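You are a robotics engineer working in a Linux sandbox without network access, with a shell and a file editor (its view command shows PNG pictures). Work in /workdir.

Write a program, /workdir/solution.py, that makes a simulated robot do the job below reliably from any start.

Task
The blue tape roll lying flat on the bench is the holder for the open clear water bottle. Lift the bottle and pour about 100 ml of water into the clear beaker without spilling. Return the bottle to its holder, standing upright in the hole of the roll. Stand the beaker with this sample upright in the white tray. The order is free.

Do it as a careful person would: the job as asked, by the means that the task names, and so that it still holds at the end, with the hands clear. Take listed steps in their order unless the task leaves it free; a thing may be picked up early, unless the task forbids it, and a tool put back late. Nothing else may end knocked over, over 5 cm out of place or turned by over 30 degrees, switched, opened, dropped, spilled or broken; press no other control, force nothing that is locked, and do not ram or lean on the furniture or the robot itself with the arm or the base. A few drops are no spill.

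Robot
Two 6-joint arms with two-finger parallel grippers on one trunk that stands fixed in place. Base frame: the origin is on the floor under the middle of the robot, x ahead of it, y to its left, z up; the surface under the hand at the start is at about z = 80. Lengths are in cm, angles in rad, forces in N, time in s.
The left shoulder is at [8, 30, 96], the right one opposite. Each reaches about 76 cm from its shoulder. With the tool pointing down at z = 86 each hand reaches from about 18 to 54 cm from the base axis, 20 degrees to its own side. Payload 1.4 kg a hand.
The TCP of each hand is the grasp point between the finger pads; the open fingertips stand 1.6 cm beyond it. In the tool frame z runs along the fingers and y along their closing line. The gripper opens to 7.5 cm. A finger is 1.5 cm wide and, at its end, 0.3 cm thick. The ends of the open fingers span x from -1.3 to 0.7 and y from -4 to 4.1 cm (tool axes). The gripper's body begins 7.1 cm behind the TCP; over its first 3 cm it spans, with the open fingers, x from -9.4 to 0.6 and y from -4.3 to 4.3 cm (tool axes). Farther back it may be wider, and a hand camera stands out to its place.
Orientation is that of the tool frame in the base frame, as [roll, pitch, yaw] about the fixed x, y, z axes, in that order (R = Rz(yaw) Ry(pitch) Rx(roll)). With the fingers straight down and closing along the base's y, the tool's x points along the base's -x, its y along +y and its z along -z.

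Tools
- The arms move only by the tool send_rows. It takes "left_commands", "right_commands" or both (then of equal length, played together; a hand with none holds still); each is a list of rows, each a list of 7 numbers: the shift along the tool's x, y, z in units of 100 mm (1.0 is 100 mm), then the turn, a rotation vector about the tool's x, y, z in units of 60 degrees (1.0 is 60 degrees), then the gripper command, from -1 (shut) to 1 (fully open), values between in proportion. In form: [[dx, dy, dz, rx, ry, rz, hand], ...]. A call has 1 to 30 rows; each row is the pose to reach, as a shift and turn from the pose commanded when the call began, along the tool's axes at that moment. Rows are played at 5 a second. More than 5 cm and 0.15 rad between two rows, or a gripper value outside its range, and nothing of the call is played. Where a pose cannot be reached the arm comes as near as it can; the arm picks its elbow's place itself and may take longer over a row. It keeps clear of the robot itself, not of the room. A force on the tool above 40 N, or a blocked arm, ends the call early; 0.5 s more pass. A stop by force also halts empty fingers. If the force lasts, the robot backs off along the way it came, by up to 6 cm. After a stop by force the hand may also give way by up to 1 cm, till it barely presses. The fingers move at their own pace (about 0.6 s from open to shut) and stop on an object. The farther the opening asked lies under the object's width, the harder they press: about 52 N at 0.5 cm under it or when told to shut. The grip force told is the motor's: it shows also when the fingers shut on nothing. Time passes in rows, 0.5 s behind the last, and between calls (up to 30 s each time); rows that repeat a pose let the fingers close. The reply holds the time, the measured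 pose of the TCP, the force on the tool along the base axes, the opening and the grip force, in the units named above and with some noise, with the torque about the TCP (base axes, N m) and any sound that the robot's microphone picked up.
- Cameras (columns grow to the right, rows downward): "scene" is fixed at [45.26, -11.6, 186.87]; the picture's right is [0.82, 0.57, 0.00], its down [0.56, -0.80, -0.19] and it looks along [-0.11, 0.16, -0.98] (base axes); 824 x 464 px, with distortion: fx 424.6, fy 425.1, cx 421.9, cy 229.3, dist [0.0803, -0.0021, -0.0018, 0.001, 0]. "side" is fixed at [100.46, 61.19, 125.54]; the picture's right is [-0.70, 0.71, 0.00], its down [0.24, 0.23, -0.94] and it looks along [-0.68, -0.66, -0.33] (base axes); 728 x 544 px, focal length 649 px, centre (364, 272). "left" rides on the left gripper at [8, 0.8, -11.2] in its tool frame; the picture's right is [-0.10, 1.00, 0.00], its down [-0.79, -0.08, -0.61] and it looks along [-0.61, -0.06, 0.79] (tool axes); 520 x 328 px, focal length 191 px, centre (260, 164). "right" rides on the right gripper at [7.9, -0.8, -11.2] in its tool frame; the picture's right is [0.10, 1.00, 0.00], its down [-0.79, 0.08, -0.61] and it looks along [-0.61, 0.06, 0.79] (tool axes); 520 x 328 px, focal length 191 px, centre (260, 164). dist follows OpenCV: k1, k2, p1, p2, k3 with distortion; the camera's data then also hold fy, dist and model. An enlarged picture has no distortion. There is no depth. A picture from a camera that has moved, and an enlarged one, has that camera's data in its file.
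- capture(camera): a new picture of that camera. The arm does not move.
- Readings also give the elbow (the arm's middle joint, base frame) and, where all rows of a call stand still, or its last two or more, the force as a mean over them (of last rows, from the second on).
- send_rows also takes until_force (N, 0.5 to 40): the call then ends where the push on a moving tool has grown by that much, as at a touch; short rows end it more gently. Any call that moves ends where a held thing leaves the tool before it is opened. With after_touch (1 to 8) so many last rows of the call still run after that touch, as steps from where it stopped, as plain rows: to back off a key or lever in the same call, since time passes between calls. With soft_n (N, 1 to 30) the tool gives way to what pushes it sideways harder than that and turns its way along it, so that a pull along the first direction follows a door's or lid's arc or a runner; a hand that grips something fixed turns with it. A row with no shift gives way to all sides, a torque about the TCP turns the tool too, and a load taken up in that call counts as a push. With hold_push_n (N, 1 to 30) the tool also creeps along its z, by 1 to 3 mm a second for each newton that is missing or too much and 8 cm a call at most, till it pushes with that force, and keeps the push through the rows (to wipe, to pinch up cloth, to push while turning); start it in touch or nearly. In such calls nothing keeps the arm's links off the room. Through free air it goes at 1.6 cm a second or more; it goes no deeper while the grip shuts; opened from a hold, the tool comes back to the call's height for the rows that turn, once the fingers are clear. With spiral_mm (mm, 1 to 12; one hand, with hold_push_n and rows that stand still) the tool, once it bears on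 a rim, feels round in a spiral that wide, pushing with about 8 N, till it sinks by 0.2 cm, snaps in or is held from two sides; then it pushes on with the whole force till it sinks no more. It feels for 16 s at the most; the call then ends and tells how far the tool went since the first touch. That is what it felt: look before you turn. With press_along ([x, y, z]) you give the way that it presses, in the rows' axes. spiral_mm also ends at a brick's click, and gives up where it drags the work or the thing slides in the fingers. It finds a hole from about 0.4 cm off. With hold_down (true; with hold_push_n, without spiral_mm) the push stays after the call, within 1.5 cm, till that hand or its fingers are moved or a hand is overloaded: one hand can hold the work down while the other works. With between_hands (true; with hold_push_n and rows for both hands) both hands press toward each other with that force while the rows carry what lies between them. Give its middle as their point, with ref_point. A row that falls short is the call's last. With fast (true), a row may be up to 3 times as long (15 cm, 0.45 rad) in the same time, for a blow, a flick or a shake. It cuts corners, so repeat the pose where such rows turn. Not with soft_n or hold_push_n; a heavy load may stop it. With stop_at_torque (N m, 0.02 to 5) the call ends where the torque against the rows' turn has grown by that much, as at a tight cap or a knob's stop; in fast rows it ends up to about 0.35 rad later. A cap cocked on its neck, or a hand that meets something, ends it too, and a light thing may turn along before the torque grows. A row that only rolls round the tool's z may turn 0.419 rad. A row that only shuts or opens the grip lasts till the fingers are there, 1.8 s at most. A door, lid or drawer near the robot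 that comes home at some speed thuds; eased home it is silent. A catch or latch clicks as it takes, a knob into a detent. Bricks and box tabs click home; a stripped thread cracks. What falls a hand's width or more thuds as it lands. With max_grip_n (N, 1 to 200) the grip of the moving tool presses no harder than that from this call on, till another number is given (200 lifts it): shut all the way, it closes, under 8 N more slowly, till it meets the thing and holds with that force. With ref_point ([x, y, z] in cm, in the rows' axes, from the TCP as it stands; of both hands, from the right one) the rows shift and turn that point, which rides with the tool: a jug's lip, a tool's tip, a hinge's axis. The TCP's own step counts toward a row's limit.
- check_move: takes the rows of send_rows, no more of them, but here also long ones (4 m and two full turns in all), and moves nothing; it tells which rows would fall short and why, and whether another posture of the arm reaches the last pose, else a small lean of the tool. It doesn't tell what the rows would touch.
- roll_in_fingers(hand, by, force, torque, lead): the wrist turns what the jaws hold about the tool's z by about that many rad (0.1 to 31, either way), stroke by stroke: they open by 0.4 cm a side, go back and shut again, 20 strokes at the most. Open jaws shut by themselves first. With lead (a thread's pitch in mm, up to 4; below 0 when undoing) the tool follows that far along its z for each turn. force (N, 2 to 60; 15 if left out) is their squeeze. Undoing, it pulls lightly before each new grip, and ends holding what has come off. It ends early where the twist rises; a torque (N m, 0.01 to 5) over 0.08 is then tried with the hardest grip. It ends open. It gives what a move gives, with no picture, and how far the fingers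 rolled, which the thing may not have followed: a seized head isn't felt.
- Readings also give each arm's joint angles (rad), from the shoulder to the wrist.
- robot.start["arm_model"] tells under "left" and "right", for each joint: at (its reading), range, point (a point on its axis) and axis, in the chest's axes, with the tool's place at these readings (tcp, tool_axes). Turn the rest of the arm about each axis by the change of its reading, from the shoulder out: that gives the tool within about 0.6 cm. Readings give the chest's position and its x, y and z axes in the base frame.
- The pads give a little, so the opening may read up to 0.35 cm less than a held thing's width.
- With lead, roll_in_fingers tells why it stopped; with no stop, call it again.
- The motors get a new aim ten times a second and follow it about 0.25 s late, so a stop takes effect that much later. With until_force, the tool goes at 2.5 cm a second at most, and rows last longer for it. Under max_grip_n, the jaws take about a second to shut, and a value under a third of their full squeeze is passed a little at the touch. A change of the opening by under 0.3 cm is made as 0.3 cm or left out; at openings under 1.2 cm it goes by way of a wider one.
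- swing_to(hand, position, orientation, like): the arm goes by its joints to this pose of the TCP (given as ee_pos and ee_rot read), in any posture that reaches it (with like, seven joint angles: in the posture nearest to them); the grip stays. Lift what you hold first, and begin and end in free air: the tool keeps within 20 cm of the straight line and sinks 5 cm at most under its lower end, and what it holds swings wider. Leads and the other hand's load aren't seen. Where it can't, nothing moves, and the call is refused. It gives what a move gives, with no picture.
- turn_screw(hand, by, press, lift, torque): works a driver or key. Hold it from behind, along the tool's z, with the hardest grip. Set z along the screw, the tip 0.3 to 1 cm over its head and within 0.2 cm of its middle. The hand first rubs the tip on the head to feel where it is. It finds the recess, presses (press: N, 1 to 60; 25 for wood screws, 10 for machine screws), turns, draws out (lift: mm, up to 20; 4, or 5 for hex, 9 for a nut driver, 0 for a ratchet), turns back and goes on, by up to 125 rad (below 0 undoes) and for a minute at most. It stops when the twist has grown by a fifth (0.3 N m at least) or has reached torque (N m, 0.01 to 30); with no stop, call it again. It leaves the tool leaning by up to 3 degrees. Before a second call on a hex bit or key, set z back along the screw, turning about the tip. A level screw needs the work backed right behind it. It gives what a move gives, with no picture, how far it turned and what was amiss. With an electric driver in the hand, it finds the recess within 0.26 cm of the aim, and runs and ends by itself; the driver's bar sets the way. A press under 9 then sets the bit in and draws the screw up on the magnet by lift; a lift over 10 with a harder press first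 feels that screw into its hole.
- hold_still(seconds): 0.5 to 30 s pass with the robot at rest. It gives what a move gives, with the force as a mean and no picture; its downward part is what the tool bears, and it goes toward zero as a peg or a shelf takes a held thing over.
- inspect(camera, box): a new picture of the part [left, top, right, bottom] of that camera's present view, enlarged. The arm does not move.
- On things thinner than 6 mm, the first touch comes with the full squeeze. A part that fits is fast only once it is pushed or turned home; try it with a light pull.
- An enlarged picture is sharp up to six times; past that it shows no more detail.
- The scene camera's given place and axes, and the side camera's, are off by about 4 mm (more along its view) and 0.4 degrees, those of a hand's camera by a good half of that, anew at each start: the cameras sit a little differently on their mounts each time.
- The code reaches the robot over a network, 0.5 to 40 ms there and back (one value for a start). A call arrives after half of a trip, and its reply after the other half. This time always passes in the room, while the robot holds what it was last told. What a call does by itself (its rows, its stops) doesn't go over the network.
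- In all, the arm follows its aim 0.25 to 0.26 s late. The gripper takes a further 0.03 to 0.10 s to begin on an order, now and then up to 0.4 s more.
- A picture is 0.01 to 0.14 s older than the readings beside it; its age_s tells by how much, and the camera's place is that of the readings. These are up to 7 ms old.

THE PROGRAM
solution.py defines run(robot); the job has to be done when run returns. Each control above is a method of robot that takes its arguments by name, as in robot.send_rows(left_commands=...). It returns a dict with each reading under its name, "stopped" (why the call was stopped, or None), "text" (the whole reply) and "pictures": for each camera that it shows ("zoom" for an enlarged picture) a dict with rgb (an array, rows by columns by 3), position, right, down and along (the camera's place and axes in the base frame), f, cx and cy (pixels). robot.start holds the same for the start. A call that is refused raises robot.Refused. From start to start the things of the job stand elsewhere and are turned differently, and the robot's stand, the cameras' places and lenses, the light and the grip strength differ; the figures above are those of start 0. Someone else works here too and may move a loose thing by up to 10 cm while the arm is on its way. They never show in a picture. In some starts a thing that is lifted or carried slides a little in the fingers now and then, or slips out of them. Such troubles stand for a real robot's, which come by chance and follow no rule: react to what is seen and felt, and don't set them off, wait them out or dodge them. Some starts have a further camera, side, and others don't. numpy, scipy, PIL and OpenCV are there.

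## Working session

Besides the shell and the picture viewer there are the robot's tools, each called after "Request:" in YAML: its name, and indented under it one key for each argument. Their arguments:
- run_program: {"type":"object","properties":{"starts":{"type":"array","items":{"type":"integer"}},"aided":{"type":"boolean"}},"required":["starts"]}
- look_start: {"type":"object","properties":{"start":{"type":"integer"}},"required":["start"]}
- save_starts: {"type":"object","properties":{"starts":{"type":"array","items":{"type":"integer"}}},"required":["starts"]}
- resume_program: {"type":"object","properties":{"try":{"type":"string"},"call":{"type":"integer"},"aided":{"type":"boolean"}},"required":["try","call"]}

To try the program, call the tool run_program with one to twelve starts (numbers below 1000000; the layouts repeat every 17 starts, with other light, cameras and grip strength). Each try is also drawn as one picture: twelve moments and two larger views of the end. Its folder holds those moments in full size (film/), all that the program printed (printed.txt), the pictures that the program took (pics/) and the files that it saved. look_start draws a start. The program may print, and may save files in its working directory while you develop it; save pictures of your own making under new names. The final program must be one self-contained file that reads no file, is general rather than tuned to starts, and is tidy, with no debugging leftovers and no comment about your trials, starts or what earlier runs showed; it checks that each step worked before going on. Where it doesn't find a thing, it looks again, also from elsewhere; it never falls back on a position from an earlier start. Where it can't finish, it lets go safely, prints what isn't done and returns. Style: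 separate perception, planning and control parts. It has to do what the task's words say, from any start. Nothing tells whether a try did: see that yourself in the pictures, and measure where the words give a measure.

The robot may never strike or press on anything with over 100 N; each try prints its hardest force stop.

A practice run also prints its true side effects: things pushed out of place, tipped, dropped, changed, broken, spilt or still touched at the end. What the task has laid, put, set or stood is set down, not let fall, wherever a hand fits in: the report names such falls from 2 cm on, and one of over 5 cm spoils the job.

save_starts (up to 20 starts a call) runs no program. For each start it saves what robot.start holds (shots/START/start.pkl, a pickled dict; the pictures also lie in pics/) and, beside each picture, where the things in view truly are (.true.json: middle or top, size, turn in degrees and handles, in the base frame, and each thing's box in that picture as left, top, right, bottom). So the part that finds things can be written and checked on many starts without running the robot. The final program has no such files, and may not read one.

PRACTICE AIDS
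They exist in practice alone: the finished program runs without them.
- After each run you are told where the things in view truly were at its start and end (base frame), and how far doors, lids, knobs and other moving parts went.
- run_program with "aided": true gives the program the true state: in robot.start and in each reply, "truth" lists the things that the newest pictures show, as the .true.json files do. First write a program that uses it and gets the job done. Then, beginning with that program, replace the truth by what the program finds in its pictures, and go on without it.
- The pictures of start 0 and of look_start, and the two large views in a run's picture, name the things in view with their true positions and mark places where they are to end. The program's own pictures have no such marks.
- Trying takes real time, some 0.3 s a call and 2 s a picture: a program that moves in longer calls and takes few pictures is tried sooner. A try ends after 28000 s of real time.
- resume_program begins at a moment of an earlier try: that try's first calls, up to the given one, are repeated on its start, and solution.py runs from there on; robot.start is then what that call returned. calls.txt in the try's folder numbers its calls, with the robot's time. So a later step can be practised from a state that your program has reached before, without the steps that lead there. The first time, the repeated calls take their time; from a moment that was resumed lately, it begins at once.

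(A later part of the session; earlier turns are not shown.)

```bash
cd /workdir && ls && cat mk.sh && cat src/a_geometry.py && cat src/b_vision.py
```

```text
an1.py
an2.py
base.py
crop.py
dev.py
e1.py
e2.py
e3.py
e4.py
e5.py
e6.py
final.py
fit0.py
harness.py
kin.py
kinc.py
mk.sh
mont.py
pics
runs
shots
solution.py
src
start0
summ.py
t1.py
t2.py
t3.py
t4.py
t5.py
t6.py
t7.py
t8.py
tools.py
v
#!/bin/bash
cd /workdir; cat src/[a-f]_*.py > final.py
if [ "$1" = final ]; then cp final.py solution.py; else cat final.py harness.py > solution.py; fi
python3 -c "import ast;ast.parse(open('/workdir/solution.py').read())" && wc -l final.py
"""Pour 100 ml from the bottle into the beaker, put the bottle back in its roll, stand the beaker in the tray.

Lengths are in cm, angles in rad, forces in N and volumes in ml. A pose is a 4 x 4 matrix.
"""
import copy
from dataclasses import dataclass

import cv2
import numpy as np
from scipy import ndimage
from scipy.spatial.transform import Rotation

# ======================================================================================================
# The things of the job, and geometry
# ======================================================================================================

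SAMPLE_ML = 100.0
BENCH_Z = 80.0
WORK_AREA = ((22.0, 74.0), (-45.0, 48.0))           # x and y: what the hands can reach of the bench

ROLL_RADIUS, ROLL_CORE_RADIUS, ROLL_HOLE_RADIUS, ROLL_HEIGHT = 5.6, 4.1, 3.8, 2.5
BOTTLE_RADIUS, BOTTLE_HEIGHT, BOTTLE_SHOULDER, MOUTH_RADIUS = 3.4, 16.8, 11.7, 1.35
COLLAR_RADIUS, COLLAR_HEIGHT = 1.55, 15.05          # the blue ring on the bottle's neck
BEAKER_RADIUS, BEAKER_BORE, BEAKER_HEIGHT, BEAKER_FLOOR = 3.4, 3.26, 9.5, 0.12
RIM_RADIUS, RIM_HEIGHT = 3.43, 9.45                 # the dark line of the beaker's glass bead
TRAY_HALF, TRAY_HEIGHT, TRAY_FLOOR = np.array([6.75, 5.75]), 3.5, 0.4

UP = np.array([0.0, 0.0, 1.0])
deg = np.radians


class Trouble(Exception):
    """A step could not be done."""


def unit(v):
    return v / (np.linalg.norm(v, axis=-1, keepdims=True) + 1e-12)


def turn(vector):
    return Rotation.from_rotvec(vector).as_matrix()


def turn_vector(matrix):
    return Rotation.from_matrix(matrix).as_rotvec()


def make_pose(position=(0, 0, 0), axes=np.eye(3)):
    pose = np.eye(4)
    pose[:3, :3], pose[:3, 3] = axes, position
    return pose


def inverse(pose):
    return make_pose(-pose[:3, :3].T @ pose[:3, 3], pose[:3, :3].T)


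def apply(pose, points):
    return np.asarray(points, float) @ pose[:3, :3].T + pose[:3, 3]


def shifted(pose, shift):
    return make_pose(pose[:3, 3] + shift, pose[:3, :3])


def between(a, b, share):
    axes = a[:3, :3] @ turn(share * turn_vector(a[:3, :3].T @ b[:3, :3]))
    return make_pose(a[:3, 3] + share * (b[:3, 3] - a[:3, 3]), axes)


def distance(a, b):
    return float(np.linalg.norm(np.asarray(a) - np.asarray(b)))


def heading(angle):
    return np.array([np.cos(angle), np.sin(angle), 0.0])


def bearing(vector):
    return float(np.arctan2(vector[1], vector[0]))


def spot(xy, height=0.0):
    """The point at a height over a place on the bench."""
    return np.array([xy[0], xy[1], BENCH_Z + height])


def attitude(yaw, pitch, roll=0.0):
    """Tool axes with the fingers heading along yaw, dipped by pitch, and the hand's camera underneath."""
    z = heading(yaw) * np.cos(pitch) - UP * np.sin(pitch)
    y = heading(yaw + np.pi / 2)
    return np.column_stack([np.cross(y, z), y, z]) @ turn(roll * UP)


class Chain:
    """Kinematics of one arm in the base frame, over the joints that move."""

    def __init__(self, model, chest):
        self.moving = [i for i, axis in enumerate(model["axis"]) if np.linalg.norm(axis) > 0.5]
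        self.rest = np.array(model["at"])[self.moving]
        self.low, self.high = np.array(model["range"])[self.moving].T
        self.points = apply(chest, np.array(model["point"])[self.moving])
        self.axes = unit(np.array(model["axis"])[self.moving] @ chest[:3, :3].T)
        axes = Rotation.from_matrix(np.array(model["tool_axes"]).T).as_matrix()
        self.tool = chest @ make_pose(model["tcp"], axes)

    def layout(self, joints):
        """The tool's pose, and a point on each joint's axis with its direction."""
        carried, points, axes = np.eye(4), [], []
        for point, axis, spin in zip(self.points, self.axes, turn(self.axes * (joints - self.rest)[:, None])):
            points.append(apply(carried, point))
            axes.append(carried[:3, :3] @ axis)
            carried = carried @ make_pose(point - spin @ point, spin)
        return carried @ self.tool, np.array(points), np.array(axes)

    def pose(self, joints):
        return self.layout(joints)[0]

    def solve(self, goal, joints):
        """Joint angles for a pose, near the given ones, and by how much they miss it."""
        for _ in range(40):
            pose, points, axes = self.layout(joints)
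            error = np.r_[goal[:3, 3] - pose[:3, 3], 20 * turn_vector(goal[:3, :3] @ pose[:3, :3].T)]
            if np.linalg.norm(error) < 0.002:
                break
            slope = np.vstack([np.cross(axes, pose[:3, 3] - points).T, 20 * axes.T])
            step = np.linalg.solve(slope.T @ slope + 0.5 * np.eye(len(joints)), slope.T @ error)
            joints = np.clip(joints + step / max(1, abs(step).max() / 0.3), self.low, self.high)
        return joints, float(np.linalg.norm(error))

    def room(self, joints):
        """How far the joints are from their nearest end."""
        return float(np.minimum(joints - self.low, self.high - joints).min())


# ======================================================================================================
# Perception: pictures, and fitting the outlines of known shapes to them
# ======================================================================================================

WAYS = 36       # directions that a search tells apart


class View:
    """A picture with its camera."""

    def __init__(self, picture):
        self.rgb = np.asarray(picture["rgb"])
        axes = np.column_stack([picture["right"], picture["down"], picture["along"]])
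        self.pose = make_pose(picture["position"], Rotation.from_matrix(axes).as_matrix())
        self.focal = np.array([picture["f"], picture.get("fy") or picture["f"]], float)
        self.middle = np.array([picture["cx"], picture["cy"]]) - 0.5
        self.bend = picture.get("dist")
        self.size = np.array(self.rgb.shape[1::-1])
        self._maps = {}

    @property
    def eye(self):
        return self.pose[:3, 3]

    def placed(self, pose):
        """The same picture, taken to be seen from another pose."""
        other = copy.copy(self)
        other.pose = pose
        return other

    def depth(self, points):
        return np.maximum((points - self.eye) @ self.pose[:3, 2], 1.0)

    def project(self, points):
        flat = ((points - self.eye) @ self.pose[:3, :2]) / self.depth(points)[..., None]
        if self.bend is not None:
            k1, k2, p1, p2, k3 = self.bend
            x, y = flat[..., 0], flat[..., 1]
            r2 = np.minimum(x * x + y * y, 4.0)
            swell = 1 + r2 * (k1 + r2 * (k2 + r2 * k3))
            flat = np.stack([x * swell + 2 * p1 * x * y + p2 * (r2 + 2 * x * x),
                             y * swell + 2 * p2 * x * y + p1 * (r2 + 2 * y * y)], -1)
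        return self.middle + self.focal * flat

    def map(self, name):
        """One number for each pixel, little changed by exposure: 'light', 'white' (logarithms) or 'blue'."""
        if name not in self._maps:
            red, green, blue = cv2.split(cv2.GaussianBlur(self.rgb.astype(np.float32), (0, 0), 0.6))
            total = red + green + blue + 40
            if name == "light":
                self._maps[name] = np.log(total)
            elif name == "blue":
                self._maps[name] = (blue - (red + green) / 2) / total
            else:
                least, most = np.min([red, green, blue], 0), np.max([red, green, blue], 0)
                self._maps[name] = np.log(np.maximum(2 * least - most, 0) + 60)
        return self._maps[name]

    def sample(self, name, pixels):
        """The map's values at these pixels; NaN outside the picture."""
        return ndimage.map_coordinates(self.map(name), [pixels[..., 1], pixels[..., 0]], order=1, cval=np.nan)

    def shows(self, points):
        pixels = self.project(points)
        return ((pixels > 0) & (pixels < self.size - 1)).all(-1)

    def box_round(self, points):
        """The part of the picture that holds these points, for enlarging."""
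        pixels = self.project(points)
        low = np.clip(pixels.min(0) - 3, 0, self.size - 30)
        return [int(v) for v in (*low, *np.clip(pixels.max(0) + 4, low + 30, self.size))]


@dataclass
class Outline:
    """Points of a shape that show in a view as a step or as a thin line in one of its maps."""
    view: View
    points: np.ndarray
    tangents: np.ndarray    # seen in the picture, the shape's inside is to the right of them
    map: str
    kind: str               # 'high inside', 'low inside', 'step', 'high line', 'low line' or 'line'
    contrast: float         # the least that counts
    blur: float = 0.05      # cm

    def trace(self):
        """Pixels of the points, outward normals there, and pixels to the cm."""
        pixels = self.view.project(self.points)
        along = unit(self.view.project(self.points + 0.01 * self.tangents) - pixels)
        return pixels, along[:, ::-1] * [-1, 1], self.view.focal[0] / self.view.depth(self.points)

    def response(self, reach):
        """Offsets (cm) along the normals, and how well the picture fits at each of them for each point."""
        pixels, normals, scale = self.trace()
        blur = max(self.blur, 0.8 / np.median(scale))
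        step = blur / 2
        count = int(np.ceil(reach / step)) + 6
        offsets = np.arange(-count, count + 1) * step
        values = self.view.sample(self.map, pixels[:, None] + offsets[:, None] * (normals * scale[:, None])[:, None])
        fall = -5 * ndimage.gaussian_filter1d(values, 2, order=1, mode="nearest", truncate=3)[:, 5:-5]
        ridge = 10 * np.diff(ndimage.gaussian_filter1d(-values, 2, mode="nearest", truncate=3), 2)[:, 4:-4]
        return offsets[5:-5], np.nan_to_num(self.match(fall, ridge))

    def match(self, fall, ridge):
        """How strongly it shows where the map falls outward by so much and stands out by so much."""
        polarity = {"high": np.positive, "low": np.negative}.get(self.kind.split()[0], np.abs)
        return polarity(ridge) - 0.7 * abs(fall) if "line" in self.kind else polarity(fall)

    def answers(self, plane, blur):
        """How well it fits (0 to 1) at each cell of a plane of map values, for each of the ways its normal may point."""
        blur = max(blur, 1.0)
        dx, dy = np.gradient(ndimage.gaussian_filter(plane, blur))
        (dxx, dxy), dyy = np.gradient(dx), np.gradient(dy, axis=1)
        answers = [self.match(-2.5 * blur * (c * dx + s * dy), -3 * blur ** 2 * (c * c * dxx + 2 * c * s * dxy + s * s * dyy))
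                   for c, s, _ in map(heading, np.arange(WAYS) * 2 * np.pi / WAYS)]
        return np.clip(np.nan_to_num(answers) / (1.5 * self.contrast), 0, 1).astype(np.float32)

    def measure(self, reach):
        """How far out (cm) the outline truly lies at each point, and whether it was seen there."""
        offsets, answer = self.response(reach)
        rows = np.arange(len(answer))
        tops = (answer[:, 1:-1] >= answer[:, :-2]) & (answer[:, 1:-1] >= answer[:, 2:])
        merit = tops * np.minimum(answer[:, 1:-1], 5 * self.contrast + 0.1 * answer[:, 1:-1])
        best = 1 + np.argmax(merit * (1 - 0.4 * (offsets[1:-1] / offsets[-1]) ** 2), 1)
        before, peak, after = (answer[rows, best + i] for i in (-1, 0, 1))
        fine = np.clip(0.5 * (before - after) / np.minimum(before - 2 * peak + after, -1e-9), -1, 1)
        return offsets[best] + fine * (offsets[1] - offsets[0]), (peak > self.contrast) & tops[rows, best - 1]


@dataclass
class Fit:
    values: np.ndarray
    spread: np.ndarray      # covariance
    seen: list              # for each outline, the share of its points in the picture that lie on it


def fit_outlines(outlines, prior, spread, reach, start=None):
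    """Adjust the parameters of outlines(values), from a Gaussian prior, in searches that narrow from reach (cm)."""
    values = np.array(prior if start is None else start, float)
    stiffness = np.linalg.inv(spread)
    for reach in np.geomspace(reach, 0.2, 5):
        now = outlines(values)
        pixels, normals, scale = (np.concatenate(part) for part in zip(*(o.trace() for o in now)))
        offset, seen = (np.concatenate(part) for part in zip(*(o.measure(reach) for o in now)))
        noise = np.concatenate([np.full(len(o.points), 0.05 + 0.7 * o.blur) for o in now])
        slope = np.column_stack([((all_pixels(outlines(values + 1e-4 * e)) - pixels) * normals).sum(1) / scale / 1e-4
                                 for e in np.eye(len(values))])
        step, miss = np.zeros(len(values)), offset
        for tolerance in np.geomspace(reach, reach / 5, 8):
            weight = seen / (1 + (miss / np.maximum(tolerance, 0.7 * noise)) ** 2) ** 2 / noise ** 2
            firmness = slope.T @ (slope * weight[:, None]) + stiffness
            step = np.linalg.solve(firmness, slope.T @ (weight * offset) + stiffness @ (prior - values))
            miss = offset - slope @ step
        values = values + step
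    good = np.split(seen & (abs(miss) < noise), np.cumsum([len(o.points) for o in now])[:-1])
    shares = [g.sum() / max(o.view.shows(o.points).sum(), len(g) / 3) for g, o in zip(good, now)]
    return Fit(values, np.linalg.inv(firmness), shares)


def all_pixels(outlines):
    return np.concatenate([outline.view.project(outline.points) for outline in outlines])


def best_shifts(outlines, reach, count):
    """The shifts in the picture (pixels) that lay the outlines best on it, within so many cm at the shapes."""
    view, cell = outlines[0].view, max(1, int(0.1 * np.median(outlines[0].trace()[2])))
    half = int(reach * np.median(outlines[0].trace()[2]) / cell) + 1
    score = np.zeros((2 * half + 1,) * 2)
    for outline in outlines:
        pixels, normals, scale = outline.trace()
        answers = outline.answers(view.map(outline.map)[::cell, ::cell].T, outline.blur * np.median(scale) / cell)
        answers = np.pad(answers, ((0, 0), (2 * half, 2 * half), (2 * half, 2 * half)))
        for (i, j), normal in zip(np.rint(pixels / cell).astype(int) + half, normals):
            patch = answers[way_index(normal), max(i, 0):i + 2 * half + 1, max(j, 0):j + 2 * half + 1]
            score += patch if patch.shape == score.shape else 0
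    return [cell * (np.array(peak) - half) for peak in peaks(score, count, 6)]


def way_index(direction):
    return round(bearing(direction) * WAYS / (2 * np.pi)) % WAYS


def peaks(score, count, apart):
    """The cells with the highest values, each so many cells from the others."""
    score, found = score.copy(), []
    for _ in range(count):
        i, j = np.unravel_index(np.argmax(score), score.shape)
        score[max(i - apart, 0):i + apart + 1, max(j - apart, 0):j + apart + 1] = -1
        found.append((i, j))
    return found


def fit_widely(outlines, prior, spread, reach, leading=1):
    """Fit outlines that may lie far from the prior: start from the shifts that suit the leading ones best."""
    def centre(values):
        return all_pixels(outlines(values)[:leading]).mean(0)

    fits = [fit_outlines(outlines, prior, spread, min(reach, 0.8))]
    for shift in best_shifts(outlines(prior)[:leading], reach, 3) if reach > 0.8 else ():
        start, goal = np.array(prior, float), centre(prior) + shift
        for _ in range(3):
            slope = np.column_stack([(centre(start + 1e-4 * e) - centre(start)) / 1e-4 for e in np.eye(len(start))])
            start += spread @ slope.T @ np.linalg.solve(slope @ spread @ slope.T, goal - centre(start))
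        fits.append(fit_outlines(outlines, prior, spread, np.clip(reach / 5, 0.5, 1.2), start))
    return max(fits, key=lambda fit: sum(fit.seen) + sum(fit.seen[:leading]))
```

```bash
cd /workdir && cat src/c_things.py && cat src/d_arm.py
```

```text
# ======================================================================================================
# Perception: the things of the job
# ======================================================================================================

def circle(pose, radius, height, angles):
    """Points and tangents of a circle round the z axis of a pose."""
    flat = np.column_stack([np.cos(angles), np.sin(angles), 0 * angles])
    return apply(pose, radius * flat + height * UP), np.cross(UP, flat) @ pose[:3, :3].T


def full_circle(count):
    return np.linspace(0, 2 * np.pi, count, endpoint=False)


def cylinder_parts(view, pose, radius, low, high, count):
    """The near arc of the foot, the far arc of the top and the two sides, as seen from above the foot."""
    eye = apply(inverse(pose), view.eye)
    facing, half = bearing(eye), np.arccos(min(0.99, radius / max(np.hypot(*eye[:2]), 1e-6)))
    spread = np.linspace(-0.95, 0.95, count)
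    parts = [circle(pose, radius, low, facing + half * spread),
             circle(pose, radius, high, facing + np.pi + (np.pi - half) * spread)]
    heights = low + (high - low) * np.linspace(0.1, 0.9, max(4, int(3 * (high - low))))
    for side in (1, -1):
        points = apply(pose, radius * heading(facing + side * half) + heights[:, None] * UP)
        parts.append((points, np.tile(side * pose[:3, 2], (len(points), 1))))
    return parts


def joined(parts):
    return tuple(np.concatenate(part) for part in zip(*parts))


def roll_outlines(view, pose):
    core = circle(pose, ROLL_CORE_RADIUS, ROLL_HEIGHT, full_circle(48))
    outside = joined(cylinder_parts(view, pose, ROLL_RADIUS, 0, ROLL_HEIGHT, 32))
    return [Outline(view, *core, "blue", "low inside", 0.08), Outline(view, *outside, "blue", "high inside", 0.06)]


def collar_outlines(view, pose):
    collar = circle(pose, COLLAR_RADIUS, COLLAR_HEIGHT, full_circle(32))
    return [Outline(view, *collar, "blue", "high line", 0.025, 0.12)]


def standing_bottle_outlines(view, pose):
    sides = joined(cylinder_parts(view, pose, BOTTLE_RADIUS, ROLL_HEIGHT + 0.5, BOTTLE_SHOULDER, 2)[2:])
    return collar_outlines(view, pose) + [Outline(view, *sides, "light", "step", 0.05)]


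def held_bottle_outlines(view, pose):
    foot, _, *sides = cylinder_parts(view, pose, BOTTLE_RADIUS, 0, 7.0, 32)
    return [Outline(view, *part, "light", "step", 0.05) for part in (foot, joined(sides))]


def rim_outlines(view, pose):
    return [Outline(view, *circle(pose, RIM_RADIUS, RIM_HEIGHT, full_circle(64)), "light", "low line", 0.06, 0.09)]


def beaker_outlines(view, pose):
    foot, _, *sides = cylinder_parts(view, pose, BEAKER_RADIUS, 0, BEAKER_HEIGHT, 32)
    return rim_outlines(view, pose) + [Outline(view, *part, "light", "low inside", 0.025, 0.07)
                                       for part in (joined(sides), foot)]


def tray_outlines(view, pose):
    corners = np.array([[1, -1], [1, 1], [-1, 1], [-1, -1], [1, -1]]) * TRAY_HALF
    corners = apply(pose, np.column_stack([corners, [TRAY_HEIGHT] * 5]))
    shares = np.linspace(0.1, 0.9, 14)[:, None]
    edges = [(a + shares * (b - a), np.tile(unit(b - a), (len(shares), 1))) for a, b in zip(corners, corners[1:])]
    return [Outline(view, *joined(edges), "white", "high line", 0.05, 0.2)]


def finger_outlines(view):
    """The edges of the open fingers near their ends, for a view placed in the tool's frame."""
    inner = np.array([[0.24, 3.75, 1.5], [-0.12, 3.76, 1.5], [-0.4, 3.77, 1.5], [-0.68, 3.79, 1.5]])
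    outer = np.array([[0.6, 4.16, 0.92], [0.6, 4.26, 0.37], [0.6, 4.4, -0.39], [0.6, 4.6, -1.31]])
    edge = np.vstack([inner[::-1], [[0.54, 3.98, 1.6]], outer])
    outlines = []
    for side in (1, -1):
        points = (edge * [1, side, 1])[::side]
        outlines.append(Outline(view, points, np.gradient(points, axis=0), "light", "low inside", 0.15))
    return outlines


def camera_mount(view):
    """The pose of a hand's camera in the tool's frame, corrected by where the open fingers show in its picture."""
    fit = fit_outlines(lambda shift: finger_outlines(view.placed(shifted(view.pose, shift))), np.zeros(3),
                       0.2 ** 2 * np.eye(3), 0.6)
    return shifted(view.pose, fit.values) if min(fit.seen) > 0.5 else view.pose


@dataclass
class Thing:
    """Something that stands on the bench. The first of its outlines is flat and shows from above."""
    name: str
    outlines: object        # (view, pose) -> list of Outline, as it shows from afar,
    near_outlines: object   # to a hand that reaches for it,
    held_outlines: object   # and to the hand that holds it
    radius: float
    height: float
    turns: tuple = (0.0,)   # the headings to try
    pose: np.ndarray = None

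    @property
    def foot(self):
        return self.pose[:3, 3]

    def hull(self, pose, margin, top=np.inf):
        """Points that enclose it, or its part below a height."""
        return np.vstack([circle(pose, self.radius + margin, height, full_circle(12))[0]
                          for height in (-margin / 2, min(top, self.height) + margin / 2)])

    def guesses(self, view, count=3, cell=0.2):
        """The poses on the bench at which its flat outline matches a picture best."""
        model = self.outlines(view, make_pose(spot((0, 0))))[0]
        pad = int(self.radius / cell) + 2
        xs, ys = (np.arange(low - pad * cell, high + pad * cell, cell) for low, high in WORK_AREA)
        grid = np.stack(np.meshgrid(xs, ys, model.points[0, 2], indexing="ij"), -1)[:, :, 0]
        answers = model.answers(view.sample(model.map, view.project(grid)), model.blur / cell)
        rows, columns = len(xs) - 2 * pad, len(ys) - 2 * pad
        scores = np.zeros((len(self.turns), rows, columns), np.float32)
        for score, spin in zip(scores, turn(np.outer(self.turns, UP))):
            for point, normal in zip(model.points @ spin.T, np.cross(model.tangents, UP) @ spin.T):
                i, j = pad + np.rint(point[:2] / cell).astype(int)
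                score += answers[way_index(normal), i:i + rows, j:j + columns]
        return [make_pose(spot((xs[i + pad], ys[j + pad])), turn(self.turns[np.argmax(scores[:, i, j])] * UP))
                for i, j in peaks(scores.max(0), count, 10)]

    def refined(self, view, pose):
        """A rough pose made exact by an enlarged picture, and the share of its outlines that shows there."""
        def moved(values):
            return make_pose(pose[:3, 3] + [*values[:2], 0], turn(values[2] * UP) @ pose[:3, :3])

        spread = np.diag([1.0, 1.0, 0.1 if len(self.turns) > 1 else 1e-4]) ** 2
        fit = fit_outlines(lambda values: self.outlines(view, moved(values)), np.zeros(3), spread, 0.9)
        return moved(fit.values), np.mean(fit.seen)


def water_seen(view, beaker):
    """The volume in the beaker, from the edge of the water's darker surface on both walls, and how plain that is."""
    heights, answers = np.arange(-0.5, 5.2, 0.025), []
    for wall, way in ((0.0, -1), (np.pi, 1)):
        angles = bearing(view.eye - beaker[:3, 3]) + wall + np.linspace(-1.15, 1.15, 60)
        points = circle(beaker, BEAKER_BORE, 0, angles)[0] + heights[:, None, None] * UP
        light = view.sample("light", view.project(points))
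        rise = np.nan_to_num(10 * way * ndimage.gaussian_filter1d(light, 4, axis=0, order=1))
        answers.append(np.clip(rise / 0.08, -0.3, 1).mean(1))
    score = ndimage.gaussian_filter1d(sum(ndimage.maximum_filter1d(a, 5) for a in answers) / 2, 2)
    best = np.argmax(score)
    return max(0.0, (heights[best] - BEAKER_FLOOR) * np.pi * BEAKER_BORE ** 2), float(score[best])


# ======================================================================================================
# Control: one soft arm
# ======================================================================================================

class Arm:
    """Moves a hand to true poses: makes up for sag under load, joint friction and the error of the readings."""

    GIVE = np.array([1 / 58, 1 / 58, 1 / 58, 1 / 10, 1 / 10, 1 / 10]) / 100    # rad per N cm
    FRICTION = np.array([3.5, 6.0, 5.5, 5.5, 5.0, 4.5]) / 1000                  # rad of command
    JITTER = 0.003                                                              # rad, of where a joint stops
    ERROR = np.r_[0.008, 0.01, 0.012, 0.05, 0.045, 0.06, 0.7, 0.7, 0.4]         # joints (rad), then base (cm)

    def __init__(self, robot, name):
        self.robot, self.name = robot, name
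        start = robot.start
        chest = make_pose(start["chest position"], np.array(start["chest axes"]).T)
        self.chain = Chain(start["arm_model"][name], chest)
        self.side = np.sign(self.chain.points[0, 1])                            # 1 for left, -1 for right
        self.wrist = apply(inverse(self.chain.tool), self.chain.points[-1])     # in the tool's frame
        self.read(start)
        self.aim = self.chain.pose(self.joints)     # the pose that the robot was last told
        self.wanted = self.joints
        self.way = np.zeros(6)                      # which way each joint last went
        self.trim = np.zeros(7)                     # each joint's standing offset, then the load's weight
        self.trim_spread = np.diag([0.004 ** 2] * 6 + [0.0])
        self.load_point = np.zeros(3)               # the load's centre, in the tool's frame
        self.grip = 1.0
        self.error = np.zeros(9)
        self.error_spread = np.diag(self.ERROR ** 2)
        self.calibrated_at = self.joints
        self.held = None                            # the pose of what it holds, in the tool's frame
        self.lens = View(start["pictures"][name])
        self.told_mount = inverse(self.aim) @ self.lens.pose
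        self.mount = camera_mount(self.lens.placed(self.told_mount))

    def read(self, reply):
        name = self.name
        axes = Rotation.from_euler("xyz", reply[name + "_ee_rot"]).as_matrix()
        rough = np.array(reply[name + "_joint angles"])[self.chain.moving]
        self.joints, _ = self.chain.solve(make_pose(reply[name + "_ee_pos"], axes), rough)
        self.opening = reply[name + "_opening"]
        self.squeeze = reply[name + "_finger_force"]

    def pose(self, error=None, joints=None):
        """Where the hand truly is."""
        error = self.error if error is None else error
        return shifted(self.chain.pose((self.joints if joints is None else joints) + error[:6]), error[6:])

    def heading_to(self, point):
        return bearing(point - self.chain.points[0])

    def joints_for(self, pose, near):
        """The readings at which the hand truly has this pose, and by how much they miss it."""
        joints, miss = self.chain.solve(shifted(pose, -self.error[6:]), near + self.error[:6])
        return joints - self.error[:6], miss

    @property
    def weight(self):
        return self.trim[6]

    def set_load(self, weight, doubt=0.0):
        self.trim[6] = weight
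        self.trim_spread[6, :] = self.trim_spread[:, 6] = 0
        self.trim_spread[6, 6] = doubt ** 2

    def sag(self, joints):
        """How far each joint gives for each newton of load."""
        pose, points, axes = self.chain.layout(joints)
        return self.GIVE * (np.cross(axes, apply(pose, self.load_point) - points) @ -UP)

    def play(self, path, weights=None, hold=0, **options):
        """Go through joint angles, one set a row, bearing the given weights on the way."""
        aims = []
        for i, joints in enumerate(path):
            step = joints - self.wanted
            self.way = np.where(abs(step) > 0.0012, np.sign(step), self.way)
            self.wanted = np.where(abs(step) > 0.0012, joints, self.wanted)
            weight = self.weight if weights is None else weights[i]
            self.command = joints - self.trim[:6] - weight * self.sag(joints) + self.FRICTION * self.way
            self.command = np.clip(self.command, self.chain.low + 0.01, self.chain.high - 0.01)
            aims.append(self.chain.pose(self.command))
        self.send(aims + aims[-1:] * hold, **options)

    def send(self, aims, **options):
        for first in range(0, len(aims), 30):
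            rows = []
            for aim in aims[first:first + 30]:
                change = inverse(self.aim) @ aim
                rows.append([*(change[:3, 3] / 10).tolist(), *(turn_vector(change[:3, :3]) / deg(60)).tolist(), self.grip])
            reply = self.robot.send_rows(**{self.name + "_commands": rows}, **options)
            self.aim = aim
            self.read(reply)
            if reply["stopped"] or any("out of reach" in key for key in reply):
                self.start_afresh()
                raise Trouble(f"the {self.name} arm was stopped: {reply['stopped'] or 'out of reach'}")

    def start_afresh(self):
        """After a move that ended early: take it that the arm was last told to be where it is."""
        if not self.holds():
            self.held = None
            self.set_load(0.0)
        self.wanted, self.way = self.joints, np.zeros(6)
        self.aim = self.chain.pose(self.joints - self.trim[:6] - self.weight * self.sag(self.joints))
        self.trim_spread[:6, :6] += 0.02 ** 2 * np.eye(6)

    def holds(self):
        return self.grip < 0 and 5.8 < self.opening < 7.4

    def learn(self):
        """At rest in free air: update the joints' offsets and the load's weight from where they stopped."""
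        slope = np.column_stack([np.eye(6), self.sag(self.joints)])
        surprise = self.joints - (self.command - self.FRICTION * self.way) - slope @ self.trim
        spread = self.trim_spread + np.diag([0.0015 ** 2] * 6 + [0.0])
        gain = spread @ slope.T @ np.linalg.inv(slope @ spread @ slope.T + self.JITTER ** 2 * np.eye(6))
        self.trim = self.trim + gain @ surprise
        self.trim_spread = spread - gain @ slope @ spread

    def route(self, poses, pace):
        """Joint angles along straight lines through the poses, starting and ending gently."""
        poses = [self.pose(joints=self.wanted), *poses]
        marks = np.cumsum([0] + [1e-6 + max(distance(a[:3, 3], b[:3, 3]),
                                            25 * np.linalg.norm(turn_vector(a[:3, :3].T @ b[:3, :3])))
                                 for a, b in zip(poses, poses[1:])])
        count = int(np.ceil(1.57 * marks[-1] / (0.2 * pace)))
        path, joints = [], self.wanted
        for mark in marks[-1] * (1 - np.cos(np.linspace(0, np.pi, count + 1)[1:])) / 2:
            leg = min(np.searchsorted(marks, mark) - 1, len(poses) - 2)
            share = (mark - marks[leg]) / (marks[leg + 1] - marks[leg])
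            joints, miss = self.joints_for(between(poses[leg], poses[leg + 1], share), joints)
            if miss > 1.0:
                raise Trouble(f"the {self.name} hand cannot reach a place on its way")
            path.append(joints)
        return path

    def move(self, *poses, pace=14.0, within=None, hold=0):
        """Go through the poses in free air, at most at this pace (cm/s); then correct till within so many cm."""
        path = self.route(poses, pace)
        self.play(path, hold=hold)
        self.learn()
        for _ in range(6 if within else 0):
            if distance(self.pose()[:3, 3], poses[-1][:3, 3]) < within:
                break
            self.wanted = self.joints
            self.play(path[-1:])
            self.learn()
        self.wanted = path[-1]

    def shift_load(self, pose, weight, pace=5.0):
        """Go to a pose while taking up a load, or while handing it over to what it stands on."""
        path = self.route([pose], pace)
        path += path[-1:] * max(0, 6 - len(path))
        self.play(path, weights=np.linspace(self.weight, weight, len(path)))
        self.set_load(weight)

    def set_grip(self, grip, force):
        self.grip = float(grip)
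        self.send([self.aim] * 7, max_grip_n=force)

    def look(self, points=None):
        """A picture from the hand's camera, enlarged round the given points."""
        if points is None:
            reply = self.robot.capture(camera=self.name)
        else:
            box = self.lens.placed(self.pose() @ self.mount).box_round(points)
            reply = self.robot.inspect(camera=self.name, box=box)
        view = View(reply["pictures"][self.name if points is None else "zoom"])
        self.joints, _ = self.chain.solve(view.pose @ inverse(self.told_mount), self.joints)
        return view.placed(self.pose() @ self.mount)

    def calibrate(self, thing, *others):
        """Learn the error of the readings from things at known places; False if the first of them is not there."""
        drift = 0.12 + 0.2 * min(1.0, abs(self.joints - self.calibrated_at).max())
        spread = self.error_spread + np.diag((drift * self.ERROR) ** 2)
        slope = np.column_stack([(apply(inverse(self.pose(self.error + 1e-4 * e)), thing.foot)
                                  - apply(inverse(self.pose()), thing.foot)) / 1e-4 for e in np.eye(9)])
        reach = float(np.clip(3 * np.sqrt(np.linalg.eigvalsh(slope @ spread @ slope.T)[-1]), 0.6, 9.0))
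        view = self.look(thing.hull(thing.pose, reach))

        def outlines(error):
            seen_from = view.placed(self.pose(error) @ self.mount)
            return [outline for t in (thing, *others) for outline in t.near_outlines(seen_from, t.pose)]

        fit = fit_widely(outlines, self.error, spread, reach, len(thing.outlines(view, thing.pose)))
        if np.mean(fit.seen[:len(thing.near_outlines(view, thing.pose))]) < 0.3:
            return False
        self.error, self.error_spread, self.calibrated_at = fit.values, fit.spread, self.joints
        return True

    def review_hold(self, thing):
        """See how the thing now sits in the fingers."""
        view = self.look(thing.hull(self.pose() @ self.held, 1.0, top=8.0))

        def slid(values):
            return make_pose(values[:3], turn(values[3:])) @ self.held

        fit = fit_outlines(lambda values: thing.held_outlines(view, self.pose() @ slid(values)), np.zeros(6),
                           np.diag([0.5, 0.1, 0.3, 0.015, 0.05, 0.015]) ** 2, 0.8)
        if np.mean(fit.seen) > 0.35:
            self.held = slid(fit.values)
```

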